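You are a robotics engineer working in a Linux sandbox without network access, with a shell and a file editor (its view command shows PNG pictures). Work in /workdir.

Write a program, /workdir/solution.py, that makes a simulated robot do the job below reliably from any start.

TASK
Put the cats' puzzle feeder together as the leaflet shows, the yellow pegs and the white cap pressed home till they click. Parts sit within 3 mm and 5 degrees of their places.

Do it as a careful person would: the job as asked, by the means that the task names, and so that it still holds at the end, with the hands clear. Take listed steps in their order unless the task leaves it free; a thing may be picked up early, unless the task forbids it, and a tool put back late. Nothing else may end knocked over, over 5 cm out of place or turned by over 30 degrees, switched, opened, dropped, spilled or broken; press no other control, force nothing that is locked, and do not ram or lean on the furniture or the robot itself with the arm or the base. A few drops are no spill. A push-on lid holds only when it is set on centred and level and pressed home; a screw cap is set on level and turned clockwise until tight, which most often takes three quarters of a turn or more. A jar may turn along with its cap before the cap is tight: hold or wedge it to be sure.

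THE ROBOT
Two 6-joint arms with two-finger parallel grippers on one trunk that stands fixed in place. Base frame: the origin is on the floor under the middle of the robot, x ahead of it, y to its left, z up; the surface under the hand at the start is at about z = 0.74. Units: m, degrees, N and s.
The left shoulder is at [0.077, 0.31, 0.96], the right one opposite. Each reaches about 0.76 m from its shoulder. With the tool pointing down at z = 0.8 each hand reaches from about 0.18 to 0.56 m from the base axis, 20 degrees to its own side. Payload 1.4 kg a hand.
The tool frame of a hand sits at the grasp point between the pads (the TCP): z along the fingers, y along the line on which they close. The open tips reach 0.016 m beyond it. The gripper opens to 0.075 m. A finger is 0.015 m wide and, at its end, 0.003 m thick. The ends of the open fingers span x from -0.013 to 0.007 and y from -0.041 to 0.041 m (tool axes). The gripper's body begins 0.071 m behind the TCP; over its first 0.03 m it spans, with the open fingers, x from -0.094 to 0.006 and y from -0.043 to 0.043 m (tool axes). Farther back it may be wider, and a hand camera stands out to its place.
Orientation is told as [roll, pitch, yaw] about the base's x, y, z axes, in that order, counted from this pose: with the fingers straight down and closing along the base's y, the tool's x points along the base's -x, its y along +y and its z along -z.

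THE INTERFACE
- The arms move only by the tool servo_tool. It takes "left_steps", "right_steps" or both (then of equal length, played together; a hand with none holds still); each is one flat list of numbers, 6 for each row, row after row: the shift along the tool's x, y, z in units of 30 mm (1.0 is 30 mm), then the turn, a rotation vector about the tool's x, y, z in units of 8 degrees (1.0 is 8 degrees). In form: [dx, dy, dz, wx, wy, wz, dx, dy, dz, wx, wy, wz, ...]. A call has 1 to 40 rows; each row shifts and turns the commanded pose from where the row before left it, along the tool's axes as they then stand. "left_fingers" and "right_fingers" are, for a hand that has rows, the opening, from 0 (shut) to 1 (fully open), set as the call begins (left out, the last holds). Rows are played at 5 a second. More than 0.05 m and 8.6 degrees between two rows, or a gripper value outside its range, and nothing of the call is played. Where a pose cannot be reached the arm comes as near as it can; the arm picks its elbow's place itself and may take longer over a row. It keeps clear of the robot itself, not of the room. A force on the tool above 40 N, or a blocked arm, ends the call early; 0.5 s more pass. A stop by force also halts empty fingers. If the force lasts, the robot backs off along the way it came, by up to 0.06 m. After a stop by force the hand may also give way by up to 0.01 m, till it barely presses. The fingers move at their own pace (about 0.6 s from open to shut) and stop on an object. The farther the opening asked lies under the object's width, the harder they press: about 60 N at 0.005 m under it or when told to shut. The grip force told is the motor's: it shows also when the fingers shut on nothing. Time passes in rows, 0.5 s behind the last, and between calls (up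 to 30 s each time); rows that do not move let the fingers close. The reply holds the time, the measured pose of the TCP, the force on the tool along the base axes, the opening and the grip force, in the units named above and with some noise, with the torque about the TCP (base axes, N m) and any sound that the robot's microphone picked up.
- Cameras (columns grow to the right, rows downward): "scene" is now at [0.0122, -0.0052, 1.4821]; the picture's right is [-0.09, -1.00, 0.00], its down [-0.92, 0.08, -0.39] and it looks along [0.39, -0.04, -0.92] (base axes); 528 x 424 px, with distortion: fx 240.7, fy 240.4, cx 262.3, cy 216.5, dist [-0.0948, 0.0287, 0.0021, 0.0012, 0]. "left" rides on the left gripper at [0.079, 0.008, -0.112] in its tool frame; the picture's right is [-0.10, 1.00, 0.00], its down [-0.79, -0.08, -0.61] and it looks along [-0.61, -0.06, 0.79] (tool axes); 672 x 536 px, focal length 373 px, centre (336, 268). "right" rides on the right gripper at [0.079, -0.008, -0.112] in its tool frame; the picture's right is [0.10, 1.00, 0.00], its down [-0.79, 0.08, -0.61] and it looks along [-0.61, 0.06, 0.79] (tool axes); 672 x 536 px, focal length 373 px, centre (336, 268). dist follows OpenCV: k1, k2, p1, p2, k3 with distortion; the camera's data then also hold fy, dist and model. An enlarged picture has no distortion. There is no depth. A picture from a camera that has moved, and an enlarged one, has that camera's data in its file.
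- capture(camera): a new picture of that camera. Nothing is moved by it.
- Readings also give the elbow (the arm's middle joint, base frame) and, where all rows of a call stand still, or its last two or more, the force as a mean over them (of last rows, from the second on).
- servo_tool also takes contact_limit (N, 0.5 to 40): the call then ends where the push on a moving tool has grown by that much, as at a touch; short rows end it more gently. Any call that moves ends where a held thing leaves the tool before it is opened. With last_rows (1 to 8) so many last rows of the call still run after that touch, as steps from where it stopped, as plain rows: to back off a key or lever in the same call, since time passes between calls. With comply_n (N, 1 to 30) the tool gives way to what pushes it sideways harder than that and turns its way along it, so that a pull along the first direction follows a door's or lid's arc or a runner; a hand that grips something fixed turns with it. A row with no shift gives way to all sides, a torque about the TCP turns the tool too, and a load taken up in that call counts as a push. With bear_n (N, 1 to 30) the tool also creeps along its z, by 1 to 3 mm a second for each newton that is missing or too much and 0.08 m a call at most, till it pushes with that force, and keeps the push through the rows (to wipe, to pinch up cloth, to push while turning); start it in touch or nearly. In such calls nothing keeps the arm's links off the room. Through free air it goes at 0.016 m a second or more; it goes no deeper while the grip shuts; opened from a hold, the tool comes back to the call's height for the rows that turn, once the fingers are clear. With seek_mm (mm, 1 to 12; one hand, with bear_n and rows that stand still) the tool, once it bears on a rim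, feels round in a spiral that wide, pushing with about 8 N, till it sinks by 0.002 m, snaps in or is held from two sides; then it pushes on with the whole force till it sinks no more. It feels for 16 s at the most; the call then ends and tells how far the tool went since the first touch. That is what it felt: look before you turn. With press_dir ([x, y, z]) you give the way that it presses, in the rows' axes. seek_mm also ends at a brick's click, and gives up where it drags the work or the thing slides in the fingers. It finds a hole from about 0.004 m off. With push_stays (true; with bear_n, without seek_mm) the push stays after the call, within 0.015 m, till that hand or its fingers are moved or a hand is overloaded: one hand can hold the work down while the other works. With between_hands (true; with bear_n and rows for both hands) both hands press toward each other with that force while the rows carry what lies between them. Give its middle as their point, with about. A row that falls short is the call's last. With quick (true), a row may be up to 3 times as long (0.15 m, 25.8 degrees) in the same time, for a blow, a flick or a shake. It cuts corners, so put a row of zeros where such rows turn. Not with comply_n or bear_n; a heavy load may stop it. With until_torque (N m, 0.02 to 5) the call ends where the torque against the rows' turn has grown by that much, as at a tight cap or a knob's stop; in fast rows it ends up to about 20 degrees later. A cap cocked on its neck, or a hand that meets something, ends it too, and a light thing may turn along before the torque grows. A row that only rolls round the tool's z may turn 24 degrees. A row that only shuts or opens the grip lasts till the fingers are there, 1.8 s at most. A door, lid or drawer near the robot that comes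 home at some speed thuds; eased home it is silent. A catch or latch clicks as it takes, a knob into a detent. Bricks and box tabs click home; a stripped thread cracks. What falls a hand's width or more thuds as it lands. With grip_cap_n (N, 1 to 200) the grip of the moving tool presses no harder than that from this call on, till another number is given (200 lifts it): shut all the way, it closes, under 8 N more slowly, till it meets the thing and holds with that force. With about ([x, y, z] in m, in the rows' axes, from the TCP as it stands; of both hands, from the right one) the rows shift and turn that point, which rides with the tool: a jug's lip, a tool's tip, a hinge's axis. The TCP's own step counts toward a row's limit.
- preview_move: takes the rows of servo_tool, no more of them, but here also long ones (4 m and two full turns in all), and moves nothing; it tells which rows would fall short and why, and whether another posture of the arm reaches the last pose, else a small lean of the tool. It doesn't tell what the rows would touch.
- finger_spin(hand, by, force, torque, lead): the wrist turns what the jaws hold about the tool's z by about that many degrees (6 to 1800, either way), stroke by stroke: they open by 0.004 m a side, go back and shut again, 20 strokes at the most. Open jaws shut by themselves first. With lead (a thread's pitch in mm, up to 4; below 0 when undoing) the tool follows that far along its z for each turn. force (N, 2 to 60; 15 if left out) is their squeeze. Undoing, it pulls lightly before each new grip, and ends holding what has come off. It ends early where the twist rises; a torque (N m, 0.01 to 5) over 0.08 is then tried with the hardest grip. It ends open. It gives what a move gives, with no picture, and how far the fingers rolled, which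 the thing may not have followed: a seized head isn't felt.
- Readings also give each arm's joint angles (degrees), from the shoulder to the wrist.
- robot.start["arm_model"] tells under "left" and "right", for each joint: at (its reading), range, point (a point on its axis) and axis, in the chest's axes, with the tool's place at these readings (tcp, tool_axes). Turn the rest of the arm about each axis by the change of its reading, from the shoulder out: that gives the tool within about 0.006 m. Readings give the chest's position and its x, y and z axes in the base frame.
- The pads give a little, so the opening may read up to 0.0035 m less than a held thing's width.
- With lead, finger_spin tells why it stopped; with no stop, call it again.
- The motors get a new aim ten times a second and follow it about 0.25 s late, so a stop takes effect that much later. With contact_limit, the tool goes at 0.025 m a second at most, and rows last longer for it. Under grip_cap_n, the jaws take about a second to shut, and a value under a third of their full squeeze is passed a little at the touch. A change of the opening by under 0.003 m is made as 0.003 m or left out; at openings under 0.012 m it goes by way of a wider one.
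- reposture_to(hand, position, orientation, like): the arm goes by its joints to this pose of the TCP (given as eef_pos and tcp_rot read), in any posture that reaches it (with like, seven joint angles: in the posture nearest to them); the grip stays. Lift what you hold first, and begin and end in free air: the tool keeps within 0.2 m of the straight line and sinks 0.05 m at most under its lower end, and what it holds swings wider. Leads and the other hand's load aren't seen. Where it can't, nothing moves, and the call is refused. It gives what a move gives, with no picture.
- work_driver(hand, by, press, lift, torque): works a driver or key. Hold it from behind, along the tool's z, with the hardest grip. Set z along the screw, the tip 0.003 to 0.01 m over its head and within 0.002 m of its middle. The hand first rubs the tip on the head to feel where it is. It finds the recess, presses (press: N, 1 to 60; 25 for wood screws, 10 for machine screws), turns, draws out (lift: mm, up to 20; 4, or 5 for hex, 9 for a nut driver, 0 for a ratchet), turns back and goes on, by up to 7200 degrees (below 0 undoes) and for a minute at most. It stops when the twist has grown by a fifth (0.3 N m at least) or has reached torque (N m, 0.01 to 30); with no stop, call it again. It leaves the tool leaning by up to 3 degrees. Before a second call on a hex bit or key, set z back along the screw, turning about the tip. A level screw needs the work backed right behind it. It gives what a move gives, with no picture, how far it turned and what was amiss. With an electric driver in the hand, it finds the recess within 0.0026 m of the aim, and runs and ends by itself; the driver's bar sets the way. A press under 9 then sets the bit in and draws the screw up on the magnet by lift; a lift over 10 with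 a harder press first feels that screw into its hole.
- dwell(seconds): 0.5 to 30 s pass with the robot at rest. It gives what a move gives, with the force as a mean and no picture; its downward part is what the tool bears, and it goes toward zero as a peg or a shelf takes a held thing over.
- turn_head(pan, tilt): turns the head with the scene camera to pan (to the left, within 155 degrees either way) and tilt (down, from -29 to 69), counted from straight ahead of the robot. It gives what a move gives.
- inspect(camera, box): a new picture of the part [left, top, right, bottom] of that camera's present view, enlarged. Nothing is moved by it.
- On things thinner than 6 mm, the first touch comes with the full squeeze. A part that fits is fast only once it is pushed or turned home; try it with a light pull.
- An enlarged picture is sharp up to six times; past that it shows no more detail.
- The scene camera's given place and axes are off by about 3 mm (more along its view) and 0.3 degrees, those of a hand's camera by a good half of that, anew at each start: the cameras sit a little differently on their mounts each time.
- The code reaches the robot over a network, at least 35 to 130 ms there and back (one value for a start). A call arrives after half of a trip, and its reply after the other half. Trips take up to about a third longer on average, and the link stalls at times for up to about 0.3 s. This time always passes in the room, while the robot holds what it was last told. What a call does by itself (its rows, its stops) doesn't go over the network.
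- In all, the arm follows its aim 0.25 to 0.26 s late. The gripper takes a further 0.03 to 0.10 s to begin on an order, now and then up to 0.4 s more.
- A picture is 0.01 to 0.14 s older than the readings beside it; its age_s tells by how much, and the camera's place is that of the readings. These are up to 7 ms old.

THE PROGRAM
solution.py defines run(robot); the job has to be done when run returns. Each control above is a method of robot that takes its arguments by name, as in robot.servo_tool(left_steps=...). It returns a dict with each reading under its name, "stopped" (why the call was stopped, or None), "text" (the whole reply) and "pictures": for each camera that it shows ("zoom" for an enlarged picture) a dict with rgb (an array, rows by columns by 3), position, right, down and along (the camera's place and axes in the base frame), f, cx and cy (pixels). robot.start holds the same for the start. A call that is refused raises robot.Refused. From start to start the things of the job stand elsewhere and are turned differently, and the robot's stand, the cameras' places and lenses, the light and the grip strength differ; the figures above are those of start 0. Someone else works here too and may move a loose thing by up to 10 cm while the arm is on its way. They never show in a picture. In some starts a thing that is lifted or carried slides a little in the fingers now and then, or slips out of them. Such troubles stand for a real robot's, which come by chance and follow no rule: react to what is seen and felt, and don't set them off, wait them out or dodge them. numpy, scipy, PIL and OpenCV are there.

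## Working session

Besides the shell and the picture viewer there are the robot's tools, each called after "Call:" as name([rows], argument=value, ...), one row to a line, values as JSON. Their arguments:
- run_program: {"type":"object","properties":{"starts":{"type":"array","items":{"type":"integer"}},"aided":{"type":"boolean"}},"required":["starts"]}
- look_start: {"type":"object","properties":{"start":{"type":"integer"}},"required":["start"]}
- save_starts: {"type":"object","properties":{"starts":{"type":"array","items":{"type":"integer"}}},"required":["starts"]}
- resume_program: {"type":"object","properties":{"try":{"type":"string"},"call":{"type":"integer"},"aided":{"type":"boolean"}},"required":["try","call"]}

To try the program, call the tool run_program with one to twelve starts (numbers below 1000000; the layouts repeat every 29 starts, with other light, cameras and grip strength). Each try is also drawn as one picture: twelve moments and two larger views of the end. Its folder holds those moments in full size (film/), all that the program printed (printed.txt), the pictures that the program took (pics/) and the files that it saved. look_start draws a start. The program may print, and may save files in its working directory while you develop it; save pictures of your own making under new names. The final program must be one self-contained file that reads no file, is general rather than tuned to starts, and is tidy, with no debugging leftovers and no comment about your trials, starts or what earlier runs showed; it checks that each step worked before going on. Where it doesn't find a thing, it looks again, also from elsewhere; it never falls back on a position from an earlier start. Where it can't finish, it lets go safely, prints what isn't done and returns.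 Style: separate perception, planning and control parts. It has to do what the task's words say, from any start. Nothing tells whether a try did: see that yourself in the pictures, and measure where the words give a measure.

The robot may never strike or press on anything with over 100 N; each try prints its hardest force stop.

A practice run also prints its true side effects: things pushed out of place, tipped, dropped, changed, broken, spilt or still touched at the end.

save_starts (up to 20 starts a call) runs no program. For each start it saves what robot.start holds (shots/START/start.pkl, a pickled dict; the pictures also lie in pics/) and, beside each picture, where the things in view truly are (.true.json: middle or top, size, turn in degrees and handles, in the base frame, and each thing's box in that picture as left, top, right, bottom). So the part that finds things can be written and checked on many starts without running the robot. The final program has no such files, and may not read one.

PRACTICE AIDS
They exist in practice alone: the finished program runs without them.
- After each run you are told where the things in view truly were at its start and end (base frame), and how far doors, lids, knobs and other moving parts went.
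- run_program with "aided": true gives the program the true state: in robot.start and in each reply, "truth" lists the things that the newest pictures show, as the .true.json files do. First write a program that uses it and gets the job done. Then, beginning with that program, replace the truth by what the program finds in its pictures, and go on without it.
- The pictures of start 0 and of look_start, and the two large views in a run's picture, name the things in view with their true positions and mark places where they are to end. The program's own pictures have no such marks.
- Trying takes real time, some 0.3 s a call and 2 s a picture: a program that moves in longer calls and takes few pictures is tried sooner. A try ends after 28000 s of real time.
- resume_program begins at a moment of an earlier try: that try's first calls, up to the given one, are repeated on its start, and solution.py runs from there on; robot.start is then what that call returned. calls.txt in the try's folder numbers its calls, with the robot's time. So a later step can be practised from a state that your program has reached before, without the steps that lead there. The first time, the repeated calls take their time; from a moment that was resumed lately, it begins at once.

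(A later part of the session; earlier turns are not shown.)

View /workdir/v/m.png

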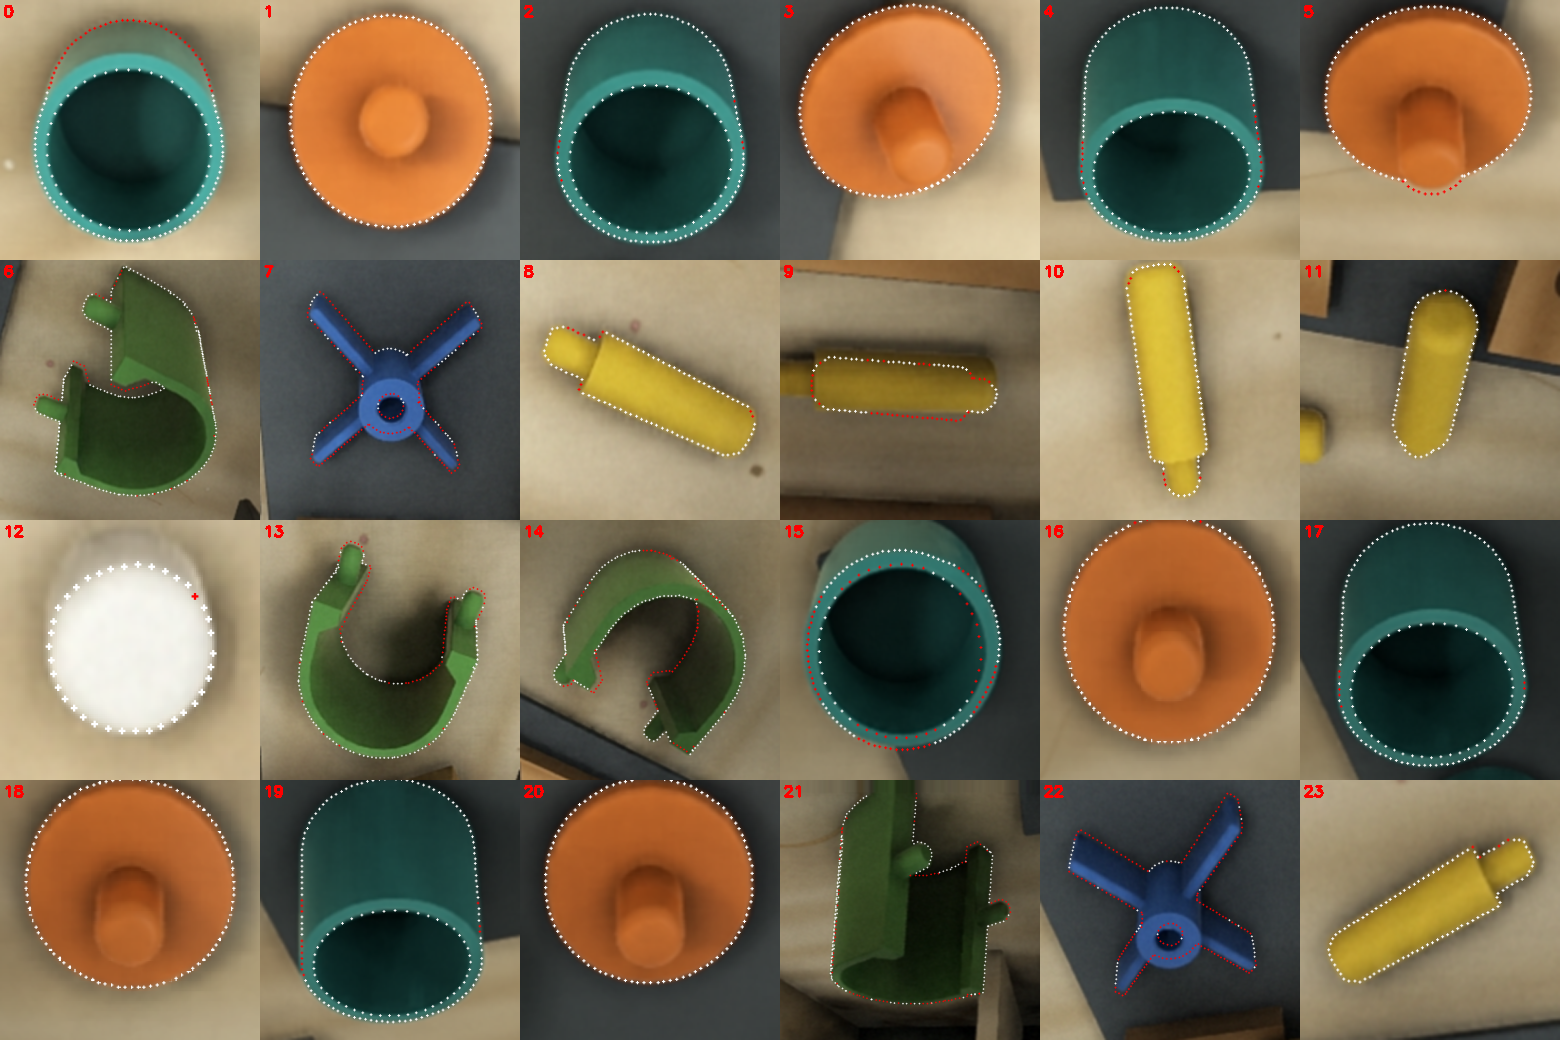

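```bash
cd /workdir && ls -la . src dev && cat src/a_geometry.py src/b_robot.py
```

```text
.:
total 52
drwxr-xr-x  9 agent agent  4096 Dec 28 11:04 .
drwxr-xr-x 22 root  root   4096 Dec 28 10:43 ..
drwxr-xr-x  2 agent agent  4096 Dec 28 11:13 dev
drwxr-xr-x  2 agent agent  4096 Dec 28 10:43 pics
drwxr-xr-x 14 agent agent  4096 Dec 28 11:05 runs
drwxr-xr-x 17 agent agent  4096 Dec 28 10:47 shots
-rw-r--r--  1 agent agent 10261 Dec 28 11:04 solution.py
drwxr-xr-x  2 agent agent  4096 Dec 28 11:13 src
drwxr-xr-x  3 agent agent  4096 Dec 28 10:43 start0
drwxr-xr-x  2 agent agent  4096 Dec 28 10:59 v

dev:
total 147924
drwxr-xr-x 2 agent agent      4096 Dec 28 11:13 .
drwxr-xr-x 9 agent agent      4096 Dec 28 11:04 ..
-rw-r--r-- 1 agent agent       457 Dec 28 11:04 build.py
-rw-r--r-- 1 agent agent      1961 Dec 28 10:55 e1.py
-rw-r--r-- 1 agent agent      2274 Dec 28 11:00 e2.py
-rw-r--r-- 1 agent agent      3090 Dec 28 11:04 e3.py
-rw-r--r-- 1 agent agent     19545 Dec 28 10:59 err.pkl
-rw-r--r-- 1 agent agent 151346990 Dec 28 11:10 fits.pkl
-rw-r--r-- 1 agent agent      1176 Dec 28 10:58 g1.py
-rw-r--r-- 1 agent agent      5008 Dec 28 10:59 g2.py
-rw-r--r-- 1 agent agent      1892 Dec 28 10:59 g3.py
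-rw-r--r-- 1 agent agent      1130 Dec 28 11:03 g4.py
-rw-r--r-- 1 agent agent      3485 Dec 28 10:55 kin.py
-rw-r--r-- 1 agent agent     39968 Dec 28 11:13 lib.py
-rw-r--r-- 1 agent agent      3661 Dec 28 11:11 shapefit.py
-rw-r--r-- 1 agent agent      2237 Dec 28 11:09 t1.py
-rw-r--r-- 1 agent agent      2198 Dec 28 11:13 t2.py
-rw-r--r-- 1 agent agent       629 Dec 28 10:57 vis.py

src:
total 60
drwxr-xr-x 2 agent agent  4096 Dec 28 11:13 .
drwxr-xr-x 9 agent agent  4096 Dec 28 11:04 ..
-rw-r--r-- 1 agent agent  2997 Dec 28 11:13 a_geometry.py
-rw-r--r-- 1 agent agent  4210 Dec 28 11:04 b_robot.py
-rw-r--r-- 1 agent agent  4237 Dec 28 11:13 c_things.py
-rw-r--r-- 1 agent agent 13453 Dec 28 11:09 d_vision.py
-rw-r--r-- 1 agent agent 15071 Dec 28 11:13 e_finding.py
"""Puts the cats' puzzle feeder together with two arms.

The file has five parts: geometry, models (robot and things), perception, planning and control.
Poses are 4 x 4 matrices in the base frame; lengths are in metres and angles in degrees.
"""
import itertools
from dataclasses import dataclass, field

import cv2
import numpy as np
from scipy.ndimage import gaussian_filter1d, map_coordinates
from scipy.spatial import ConvexHull
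from scipy.spatial.transform import Rotation
import pickle, time, sys, traceback  #dbg

# ======================================================================================================================
# Geometry
# ======================================================================================================================

X, Y, Z = np.eye(3)


def unit(v):
    v = np.asarray(v, float)
    return v / np.maximum(np.linalg.norm(v, axis=-1, keepdims=True), 1e-12)


def turn(rotvec):
    """The rotation matrix of a rotation vector (radians)."""
    return cv2.Rodrigues(np.asarray(rotvec, float))[0]


def rot(axis, degrees):
    return turn(unit(axis) * np.radians(degrees))


def rotvec_of(rotation):
    return Rotation.from_matrix(rotation).as_rotvec()


def turn_onto(a, b):
    """The shortest rotation that takes direction a onto direction b."""
    a, b = unit(a), unit(b)
    axis = np.cross(a, b)
    if np.linalg.norm(axis) < 1e-9:
        axis = np.cross(a, X if abs(a[0]) < 0.9 else Y)
    return turn(unit(axis) * np.arctan2(np.linalg.norm(np.cross(a, b)), a @ b))


def angle_between(a, b):
    return np.degrees(np.arccos(np.clip(unit(a) @ unit(b), -1, 1)))


def heading(v):
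    return np.degrees(np.arctan2(v[1], v[0]))


def wrap(degrees, period=360):
    return (degrees + period / 2) % period - period / 2


def pose(rotation=np.eye(3), position=(0, 0, 0)):
    t = np.eye(4)
    t[:3, :3], t[:3, 3] = rotation, position
    return t


def inverse(t):
    return pose(t[:3, :3].T, -t[:3, :3].T @ t[:3, 3])


def apply(t, points):
    return np.asarray(points, float) @ t[:3, :3].T + t[:3, 3]


def shifted(t, offset):
    return pose(t[:3, :3], t[:3, 3] + offset)


def nudged(t, twist):
    """The pose shifted by twist[:3] and turned by twist[3:] about its own origin, along the outer axes."""
    return pose(turn(twist[3:]) @ t[:3, :3], t[:3, 3] + twist[:3])


def twist_between(a, b):
    """The twist that nudges pose a onto pose b."""
    return np.r_[b[:3, 3] - a[:3, 3], rotvec_of(b[:3, :3] @ a[:3, :3].T)]


def gap(a, b):
    """The distance and the angle between two poses."""
    twist = twist_between(a, b)
    return np.linalg.norm(twist[:3]), np.degrees(np.linalg.norm(twist[3:]))


def blend(a, b, step=0.03, swing=7.0):
    """Evenly spaced poses on the straight way from a to b, both included."""
    distance, angle = gap(a, b)
    count = int(max(1, np.ceil(distance / step), np.ceil(angle / swing)))
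    twist = twist_between(a, b)
    return [nudged(a, twist * k / count) for k in range(count + 1)]


# ======================================================================================================================
# Models: the robot
# ======================================================================================================================

SIDE = {"left": 1, "right": -1}
DOWN = np.diag([-1.0, 1.0, -1.0])  # the tool's axes with the fingers straight down
SHOULDER_OUT, UPPER_ARM, FOREARM, FOREARM_BEND, WRIST = 0.02, 0.264, 0.2522, 13.76, 0.074
WRIST_TO_TCP = np.array([0.044, 0.0, 0.1664])
JOINT_RANGE = np.array([[-110, 110], [-88, 118], [2, 175], [-88, 88], [-88, 88], [-118, 118]], float)
STRAIGHT_ELBOW = FOREARM_BEND + 8  # the elbow is kept this far from its stretched position
OPEN = 0.075
TIP = 0.015  # how far the fingertips reach beyond the TCP
LENS = {"left": np.array([0.079, 0.008, -0.112]), "right": np.array([0.079, -0.008, -0.112])}

# Slices through a finger: z, the span in x, and the inner and outer face's distance from the pad's plane.
FINGER = np.array([[TIP, -0.006, 0.007, 0.0, 0.003], [-0.012, -0.026, 0.007, 0.0, 0.006],
                   [-0.033, -0.046, 0.007, 0.001, 0.014], [-0.045, -0.063, 0.007, 0.002, 0.020],
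                   [-0.052, -0.095, 0.007, 0.002, 0.024], [-0.070, -0.096, 0.007, 0.002, 0.024]])


def shoulder(side):
    return np.array([0.06, 0.3 * SIDE[side], 0.96])


def arm_frames(q, side):
    """A point on each joint's axis, the axes, and the tool's pose.

    The angles are: the arm's heading, three pitches, the wrist's sideways lean and the hand's spin.
    """
    base = rot(Z, q[0])
    upper = shoulder(side) + base @ [SHOULDER_OUT, 0, 0]
    elbow = upper + base @ rot(Y, q[1]) @ [0, 0, UPPER_ARM]
    wrist = elbow + base @ rot(Y, q[1] + q[2] - FOREARM_BEND) @ [0, 0, FOREARM]
    pitched = base @ rot(Y, q[1] + q[2] + q[3] - 180)
    centre = wrist - pitched[:, 2] * WRIST
    leaned = pitched @ rot(X, q[4])
    tool = leaned @ rot(Z, q[5]) @ DOWN
    points = np.array([shoulder(side), upper, elbow, wrist, centre, centre])
    axes = np.array([Z, base[:, 1], base[:, 1], base[:, 1], pitched[:, 0], leaned[:, 2]])
    return points, axes, pose(tool, centre + tool @ WRIST_TO_TCP)


def forward(q, side):
    return arm_frames(q, side)[2]


def solve_arm(poses, side):
    """The joint angles for one or many tool poses, and how many degrees they stay inside their ranges."""
    poses = np.asarray(poses)
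    axes = poses[..., :3, :3]
    centre = poses[..., :3, 3] - axes @ WRIST_TO_TCP - shoulder(side)
    yaw = np.arctan2(centre[..., 1], centre[..., 0])
    m = axes @ DOWN
    along = np.cos(yaw)[..., None] * m[..., 0, :] + np.sin(yaw)[..., None] * m[..., 1, :]
    across = -np.sin(yaw)[..., None] * m[..., 0, :] + np.cos(yaw)[..., None] * m[..., 1, :]
    lean = np.arcsin(np.clip(-across[..., 2], -1, 1))
    pitch = np.arctan2(along[..., 2], m[..., 2, 2])
    spin = np.arctan2(across[..., 0], across[..., 1])
    out = np.hypot(centre[..., 0], centre[..., 1]) - SHOULDER_OUT + WRIST * np.sin(pitch)
    up = centre[..., 2] + WRIST * np.cos(pitch)
    cosine = (out ** 2 + up ** 2 - UPPER_ARM ** 2 - FOREARM ** 2) / (2 * UPPER_ARM * FOREARM)
    bend = np.arccos(np.clip(cosine, -1, 1))
    lift = np.arctan2(out, up) - np.arctan2(FOREARM * np.sin(bend), UPPER_ARM + FOREARM * np.cos(bend))
    elbow = bend + np.radians(FOREARM_BEND)
    q = np.degrees(np.stack([yaw, lift, elbow, pitch + np.pi - lift - elbow, lean, spin], -1))
    margin = np.minimum(q - JOINT_RANGE[:, 0], JOINT_RANGE[:, 1] - q).min(-1)
    return q, np.minimum(margin, (q[..., 2] - STRAIGHT_ELBOW) / 2 - 100 * np.maximum(cosine - 1, 0))


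def box_corners(low, high):
    return np.array(list(itertools.product(*zip(low, high))), float)


def hand_pieces(width):
    """The hand as convex pieces (corner points in the tool's frame), with its fingers that far open."""
    pieces = []
    for sign in (1, -1):
        slices = [box_corners((x0, sign * (width / 2 + y0), z), (x1, sign * (width / 2 + y1), z))
                  for z, x0, x1, y0, y1 in FINGER]
        pieces += [np.vstack(pair) for pair in zip(slices[:-1], slices[1:])]
    pieces.append(box_corners((-0.095, -0.043, -0.10), (0.008, 0.043, -0.061)))
    return pieces
```

```bash
cd /workdir && cat src/c_things.py src/d_vision.py
```

```text
# ======================================================================================================================
# Models: the feeder's parts
# ======================================================================================================================

def ring(radius, z, count=32, middle=(0, 0)):
    a = (np.arange(count) + 0.5) * 2 * np.pi / count
    return np.c_[middle[0] + radius * np.cos(a), middle[1] + radius * np.sin(a), np.full(count, z)]


def lathe(*profile, middle=(0, 0), count=32):
    """A convex round piece from (radius, height) pairs in millimetres."""
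    return np.vstack([ring(r / 1000, z / 1000, count, middle) for r, z in profile])


def prism(corners, half_length):
    """A convex piece from (x, z) corners in millimetres, drawn out along y."""
    return np.array([(x, y, z) for x, z in corners for y in (-half_length, half_length)]) / 1000


def block(low, high):
    return box_corners(low, high) / 1000


def tunnel_pieces():
    arc = np.radians(np.linspace(0, 180, 13))
    wall = [[(r * np.cos(a), 2.5 + r * np.sin(a)) for r in (23.2, 26.5)] for a in arc]
    pieces = [prism(a + b, 28) for a, b in zip(wall[:-1], wall[1:])]
    for s in (1, -1):
        pieces.append(prism([(s * x, z) for x in (23.2, 26.5) for z in (-17, 2.5)], 28))
        pieces.append(prism([(s * x, z) for x, z in ((17.5, -17), (26.5, -17), (17.5, -12), (23.2, -8))], 28))
    return pieces + [lathe((1.8, -29), (3.5, -27), (3.5, -17), middle=(s * 0.0215, 0), count=16) for s in (1, -1)]


@dataclass(eq=False)
class Kind:
    """A sort of part. Its frame lies in the middle of its bounding box, with z up as it sits on the feeder."""
    name: str
    pieces: list  # convex pieces
    colour: tuple  # hue, hue tolerance, least saturation
    bores: tuple = ()  # openings: radius, height, and whether they face up (1) or down (-1)
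    period: float = 0  # the turn about z after which it looks the same; 0 for round parts

    def __post_init__(self):
        self.points = np.vstack(self.pieces)
        self.radius = np.linalg.norm(self.points, axis=1).max()
        self.bottom = self.points[:, 2].min()


CUP = Kind("cup", [lathe((21.5, -18), (23, -16.5), (23, 18))], (180, 22, 0.42), ((0.020, 0.018, 1),))
LID = Kind("lid", [lathe((18, -14.5), (19.5, -9.5)), lathe((24, -9.5), (24, -6.5), (23, -5.5)),
                   lathe((7.5, -6), (7, 11.5), (4, 14.5))], (23, 7, 0.62))
TUNNEL = Kind("tunnel", tunnel_pieces(), (102, 28, 0.35), period=180)
PEG = Kind("peg", [lathe((3.3, -29), (4.5, -27), (4.5, -17)), lathe((8, -17), (7.2, 26.8), (5.2, 29))], (50, 7, 0.66))
SPINNER = Kind("spinner", [lathe((11, -14.5), (11, 14.5)), block((-38, -1.7, -12), (38, 1.7, 6)),
                           block((-1.7, -38, -12), (1.7, 38, 6))], (219, 20, 0.45),
               ((0.0043, 0.0145, 1), (0.0043, -0.0145, -1)), period=90)
CAP = Kind("cap", [lathe((9, -9), (8.2, 7), (6.8, 9))], None, ((0.004, -0.009, -1),))
KINDS = (CUP, LID, TUNNEL, PEG, SPINNER, CAP)

# The board's frame lies under its middle, with x along the row of wells.
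BOARD_HALF, BOARD_TOP = np.array([0.15, 0.10]), 0.022
WELLS = [(-0.09, 0.055), (0.0, 0.055), (0.09, 0.055)]
PEG_HOLES = [(-0.028, -0.022), (0.024, -0.022), (-0.028, -0.074), (0.024, -0.074)]
TUNNEL_HOLES = [(-0.1215, -0.048), (-0.0785, -0.048)]
AXLE = (0.098, -0.048)
WELL_RADIUS, PEG_HOLE_RADIUS, TUNNEL_HOLE_RADIUS = 0.0237, 0.0052, 0.0044
AXLE_PIECE = lathe((4, 22), (4, 65), (3, 66), middle=AXLE, count=16)
BOARD_PIECE = box_corners((*-BOARD_HALF, 0), (*BOARD_HALF, BOARD_TOP))

# The trays that the parts come on; the larger one bears a rack for the pegs and a stand for the tunnel.
TABLE = 0.74
CUP_TRAY = [block((-125, -80, 0), (125, 80, 6))]
SPINNER_TRAY = [block((-125, -85, 0), (125, 85, 6)), block((-110, 37, 6), (110, 67, 20)),
                block((52, -74, 6), (108, 4, 20))]


@dataclass(eq=False)
class Part:
    """A part where it was seen."""
    kind: Kind
    pose: np.ndarray
    score: float = 1.0

    @property
    def position(self):
        return self.pose[:3, 3]

    @property
    def tilt(self):
        return angle_between(self.pose[:3, 2], Z)

    def pieces(self):
        return [apply(self.pose, piece) for piece in self.kind.pieces]


# ======================================================================================================================
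# Perception: pictures, colours and edges
# ======================================================================================================================

TABLE_COLOUR = np.array([1.0, 0.915, 0.735])  # the table's wood under neutral light


class View:
    """A picture without distortion, with its camera's pose and its colours freed of the light's cast."""

    def __init__(self, rgb, camera, f, centre, gains=(1, 1, 1)):
        self.rgb = cv2.GaussianBlur(rgb.astype(np.float32) * np.float32(gains) / 255, (0, 0), 0.6)
        self.camera, self.f, self.centre = camera, f, np.asarray(centre, float)
        self.size = np.array(rgb.shape[1::-1])

    @classmethod
    def of(cls, picture, camera, gains=(1, 1, 1)):
        return cls(picture["rgb"], camera, picture["f"], (picture["cx"], picture["cy"]), gains)

    @property
    def eye(self):
        return self.camera[:3, 3]

    def local(self, points):
        return (np.asarray(points, float) - self.eye) @ self.camera[:3, :3]

    def project(self, points):
        q = self.local(points)
        return self.centre + self.f * q[..., :2] / np.maximum(q[..., 2:], 0.004)

    def scale(self, point):
        """Pixels per metre at a point."""
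        return self.f / max(self.local(point)[2], 0.02)

    def on_level(self, pixels, z):
        """Where the rays through these pixels meet the level z."""
        xy = (np.asarray(pixels, float) - self.centre) / self.f
        rays = np.concatenate([xy, np.ones_like(xy[..., :1])], -1) @ self.camera[:3, :3].T
        return self.eye + rays * ((z - self.eye[2]) / rays[..., 2:])

    def inside(self, pixels, border=0):
        return np.all((pixels >= border) & (pixels <= self.size - 1 - border), -1)

    def colours(self, pixels):
        grid = np.float32(pixels).reshape(-1, pixels.shape[-2], 2)
        return cv2.remap(self.rgb, grid, None, cv2.INTER_LINEAR, borderMode=cv2.BORDER_REPLICATE).reshape(
            *pixels.shape[:-1], 3)

    def cover(self, pieces, grow=0):
        """The mask of the pixels that these convex pieces cover, grown by so many pixels."""
        mask = np.zeros(self.size[::-1], np.uint8)
        for piece in pieces:
            if self.local(piece)[:, 2].max() > 0.02:
                hull = cv2.convexHull(np.int32(np.clip(self.project(piece), -2e4, 2e4) * 8))
                cv2.fillConvexPoly(mask, hull, 1, shift=3)
                if grow:
                    cv2.polylines(mask, [hull], True, 1, 2 * int(round(grow)) + 1, shift=3)
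        return mask > 0

    def lookup(self, mask, pixels):
        """A mask's values at pixels; what lies outside the picture counts as set."""
        x, y = np.moveaxis(np.clip(np.rint(pixels).astype(int), 0, self.size - 1), -1, 0)
        return mask[y, x] | ~self.inside(pixels)


def camera_pose(picture):
    return pose(np.stack([picture["right"], picture["down"], picture["along"]], 1), picture["position"])


def white_balance(table_pixels):
    """The gains that give the table's wood its neutral colour."""
    pixels = table_pixels.reshape(-1, 3).astype(float) + 1
    bright = pixels[pixels.sum(1) >= np.percentile(pixels.sum(1), 30)]
    gains = TABLE_COLOUR / np.median(bright / bright[:, :1], 0)
    return gains / gains.mean()


def ramp(value, low, high):
    return np.clip((value - low) / (high - low), 0, 1)


def hue_saturation(rgb):
    hsv = cv2.cvtColor(np.float32(rgb).reshape(-1, 1, 3), cv2.COLOR_RGB2HSV).reshape(rgb.shape)
    return hsv[..., 0], hsv[..., 1], hsv[..., 2]


def likeness(kind, rgb):
    """How much colours look like a kind of part, from 0 to 1."""
    hue, saturation, value = hue_saturation(rgb)
    if kind.colour is None:
        return ramp(saturation, 0.30, 0.14) * ramp(value, 0.22, 0.36)
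    middle, tolerance, least = kind.colour
    return (ramp(np.abs(wrap(hue - middle)), tolerance + 2, tolerance - 2) * ramp(saturation, least - 0.08, least + 0.08)
            * ramp(value, 0.03, 0.07))


@dataclass
class Edges:
    """Points on a model's edges, their normals in a picture, and how far off the picture's edges were found."""
    view: View
    points: np.ndarray
    normals: np.ndarray
    offsets: np.ndarray
    weights: np.ndarray
    outer: np.ndarray  # which of them bound the thing against its background

    def jacobian(self, origin):
        """The change of the points' places along their normals for a twist about the origin."""
        x, y, z = self.view.local(self.points).T
        nx, ny = self.normals.T
        g = (self.view.f / z)[:, None] * np.c_[nx, ny, -(nx * x + ny * y) / z] @ self.view.camera[:3, :3].T
        return np.c_[g, np.cross(self.points - origin, g)]

    def agreement(self, tolerance):
        """How many of the points have an edge close by."""
        return np.sum(self.weights * ramp(np.abs(self.offsets), 1.5 * tolerance, 0.5 * tolerance))


def silhouette(view, pieces, spacing):
    """Points on the outline of a union of convex pieces, with the outward normals in the picture."""
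    points, normals, owners, fences = [], [], [], []
    for index, piece in enumerate(pieces):
        pixels = view.project(piece)
        order = cv2.convexHull(np.float32(pixels), returnPoints=False)[:, 0]
        corners, sides = pixels[order], pixels[np.roll(order, -1)] - pixels[order]
        lengths = np.maximum(np.linalg.norm(sides, axis=1), 1e-6)
        outward = np.c_[sides[:, 1], -sides[:, 0]] / lengths[:, None]
        fences.append((outward, np.sum(outward * corners, 1)))
        ends = np.cumsum(lengths)
        along = np.arange(spacing / 2, ends[-1], max(spacing, ends[-1] / 400))
        side = np.searchsorted(ends, along)
        share = (1 - (ends[side] - along) / lengths[side])[:, None]
        points.append(piece[order[side]] * (1 - share) + piece[np.roll(order, -1)[side]] * share)
        normals.append(outward[side])
        owners.append(np.full(len(side), index))
    points, normals, owners = np.vstack(points), np.vstack(normals), np.concatenate(owners)
    probes = view.project(points) + 1.5 * normals
    free = np.ones(len(points), bool)
    for index, (outward, limit) in enumerate(fences):
        free &= (owners == index) | ((probes @ outward.T - limit).max(1) > 0)
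    return points[free], normals[free]


def curve_normals(view, points, tangents, outward):
    """The normals in the picture of a curve's points, on the side that the outward directions point to."""
    pixels = view.project(points)
    along = unit(view.project(points + 1e-4 * tangents) - pixels)
    normals = np.c_[along[:, 1], -along[:, 0]]
    return normals * np.sign(np.sum(normals * (view.project(points + 1e-4 * outward) - pixels), 1))[:, None]


def circle(view, frame, middle, radius, spacing):
    """Points on a level circle of a frame, with the outward normals in the picture."""
    count = int(np.clip(2 * np.pi * radius * view.scale(apply(frame, middle)) / spacing, 12, 48))
    spokes = ring(1, 0, count) @ frame[:3, :3].T
    points = apply(frame, middle) + radius * spokes
    return points, curve_normals(view, points, np.cross(frame[:3, 2], spokes), spokes)


STRIDE = 0.5  # pixels between the samples across an edge


def find_edges(view, points, normals, reach, hidden, strength, outer=False):
    """Searches along each normal for the best edge; strength rates the places on the colour profiles."""
    reach = max(reach, 1.5)
    pixels = view.project(points)
    clear = view.local(points)[:, 2] > 0.03
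    for along in (-3, 0, 3):
        clear &= ~view.lookup(hidden, pixels + along * normals)
    points, normals, pixels = points[clear], normals[clear], pixels[clear]
    if not len(points):
        return Edges(view, points, normals, np.zeros(0), np.zeros(0), np.zeros(0, bool))
    steps = np.arange(-np.ceil(reach / STRIDE) - 7, np.ceil(reach / STRIDE) + 8) * STRIDE
    places = pixels[:, None] + steps[:, None] * normals[:, None]
    tangents = np.c_[-normals[:, 1], normals[:, 0]][:, None]
    profiles = sum(view.colours(places + side * tangents) for side in (-1, 0, 1)) / 3
    rating = strength(profiles) * ~view.lookup(hidden, places)
    best = 6 + np.argmax((rating * (1 - 0.4 * (steps / (reach + 1)) ** 2))[:, 6:-6], 1)
    rows = np.arange(len(best))
    for _ in range(2):
        best = np.clip(best + np.sign(rating[rows, best + 1] - rating[rows, best - 1]).astype(int)
                       * (np.maximum(rating[rows, best + 1], rating[rows, best - 1]) > rating[rows, best]),
                       5, len(steps) - 6)
    before, peak, after = (rating[rows, best + k] for k in (-1, 0, 1))
    fine = np.clip((after - before) / np.maximum(2 * (2 * peak - before - after), 1e-9), -1, 1)
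    weights = ramp(peak, 0.3, 1.0) * (peak >= np.maximum(before, after))
    return Edges(view, points, normals, steps[best] + fine * STRIDE, weights, np.full(len(points), outer))


def slope(profiles):
    return gaussian_filter1d(profiles, 1.2, axis=1, order=1) / STRIDE


def beside(values, pixels):
    """Profile values that many pixels farther out."""
    index = np.clip(np.arange(values.shape[1]) + int(round(pixels / STRIDE)), 0, values.shape[1] - 1)
    return values[:, index]


def contrast(profiles):
    return np.linalg.norm(slope(profiles), axis=2) / (profiles.mean((1, 2))[:, None] + 0.05)


def outline_strength(kind):
    """Rates edges that have the kind's colour within and another without."""
    def strength(profiles):
        like = likeness(kind, profiles)
        within = np.maximum(beside(like, -2), beside(like, -3))
        without = np.minimum(beside(like, 2), beside(like, 3))
        if kind.colour is None:
            return contrast(profiles) / 0.05 * (0.3 + 0.7 * within) * (1 - 0.5 * without)
        return contrast(profiles) / 0.05 * within * (1 - 0.9 * without)
    return strength


def hollow_strength(profiles):
    """Rates edges that are darker within."""
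    brightness = profiles.mean(2)
    return slope(brightness) / (brightness.mean(1, keepdims=True) + 0.02) / 0.05


def board_rim_strength(profiles):
    """Rates edges that have the board's top within, and its shaded side or something paler without."""
    hue, saturation, _ = hue_saturation(profiles)
    wood = beside(ramp(np.abs(hue - 39), 11, 7) * ramp(saturation, 0.36, 0.46), -2.5)
    return contrast(profiles) / 0.06 * wood * np.maximum(ramp(-slope(saturation), 0.005, 0.03),
                                                         ramp(-hollow_strength(profiles), 0.7, 1.5))


def part_edges(view, part, reach, hidden):
    """A part's outline and openings, measured in a picture; reach is in metres."""
    scale = view.scale(part.position)
    spacing = max(2.5, 0.0015 * scale)
    found = [find_edges(view, *silhouette(view, part.pieces(), spacing), reach * scale, hidden,
                        outline_strength(part.kind), outer=True)]
    for radius, z, facing in part.kind.bores:
        if facing * part.pose[:3, 2] @ unit(view.eye - apply(part.pose, (0, 0, z))) > 0.3:
            found.append(find_edges(view, *circle(view, part.pose, (0, 0, z), radius, spacing),
                                    min(reach, 0.5 * radius) * scale, hidden, hollow_strength))
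    return found


def refine(start, measure, spread, reaches, expected=None):
    """Fits a pose to edges.

    measure(pose, reach) gives a list of Edges; spread is the covariance of the twist by which the pose may differ
    from the expected one. Returns the pose, its covariance, and the last edges.
    """
    current, expected = start, start if expected is None else expected
    prior = np.zeros((7, 7))
    prior[:6, :6], prior[6, 6] = np.linalg.inv(spread), 1 / 0.35 ** 2  # the last unknown: outlines that seem too fat
    information = prior
    for reach in reaches:
        found = [e for e in measure(current, reach) if len(e.points)]
        if not found:
            break
        jacobian = np.vstack([np.c_[e.jacobian(current[:3, 3]), e.outer] for e in found])
        offsets = np.concatenate([e.offsets for e in found])
        weights = np.concatenate([e.weights for e in found])
        width = np.concatenate([np.full(len(e.points), max(0.6, 0.35 * reach * e.view.scale(e.points.mean(0))))
                                for e in found])
        weights = weights / (0.7 * width) ** 2 / max(1.0, weights.sum() / 40)
        pull = prior @ np.r_[twist_between(current, expected), 0]
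        step = np.zeros(7)
        for softness in (4, 2, 1, 1):
            robust = weights / (1 + ((offsets - jacobian @ step) / (softness * width)) ** 2) ** 2
            information = prior + jacobian.T @ (robust[:, None] * jacobian)
            step = np.linalg.solve(information, pull + jacobian.T @ (robust * offsets))
        current = nudged(current, step[:6])
    return current, np.linalg.inv(information)[:6, :6], measure(current, reaches[-1])


def spread_of(shift, angle):
    """A twist's covariance from its scatter along each axis, in metres and degrees."""
    return np.diag(np.r_[np.broadcast_to(shift, 3), np.radians(np.broadcast_to(angle, 3))] ** 2)


def agreement(edges, tolerance=0.0006):
    """How many model points have an edge close by, and how many were looked at."""
    seen = [e for e in edges if len(e.points)]
    return (sum(e.agreement(max(0.9, tolerance * e.view.scale(e.points.mean(0)))) for e in seen),
            sum(len(e.points) for e in seen))
```

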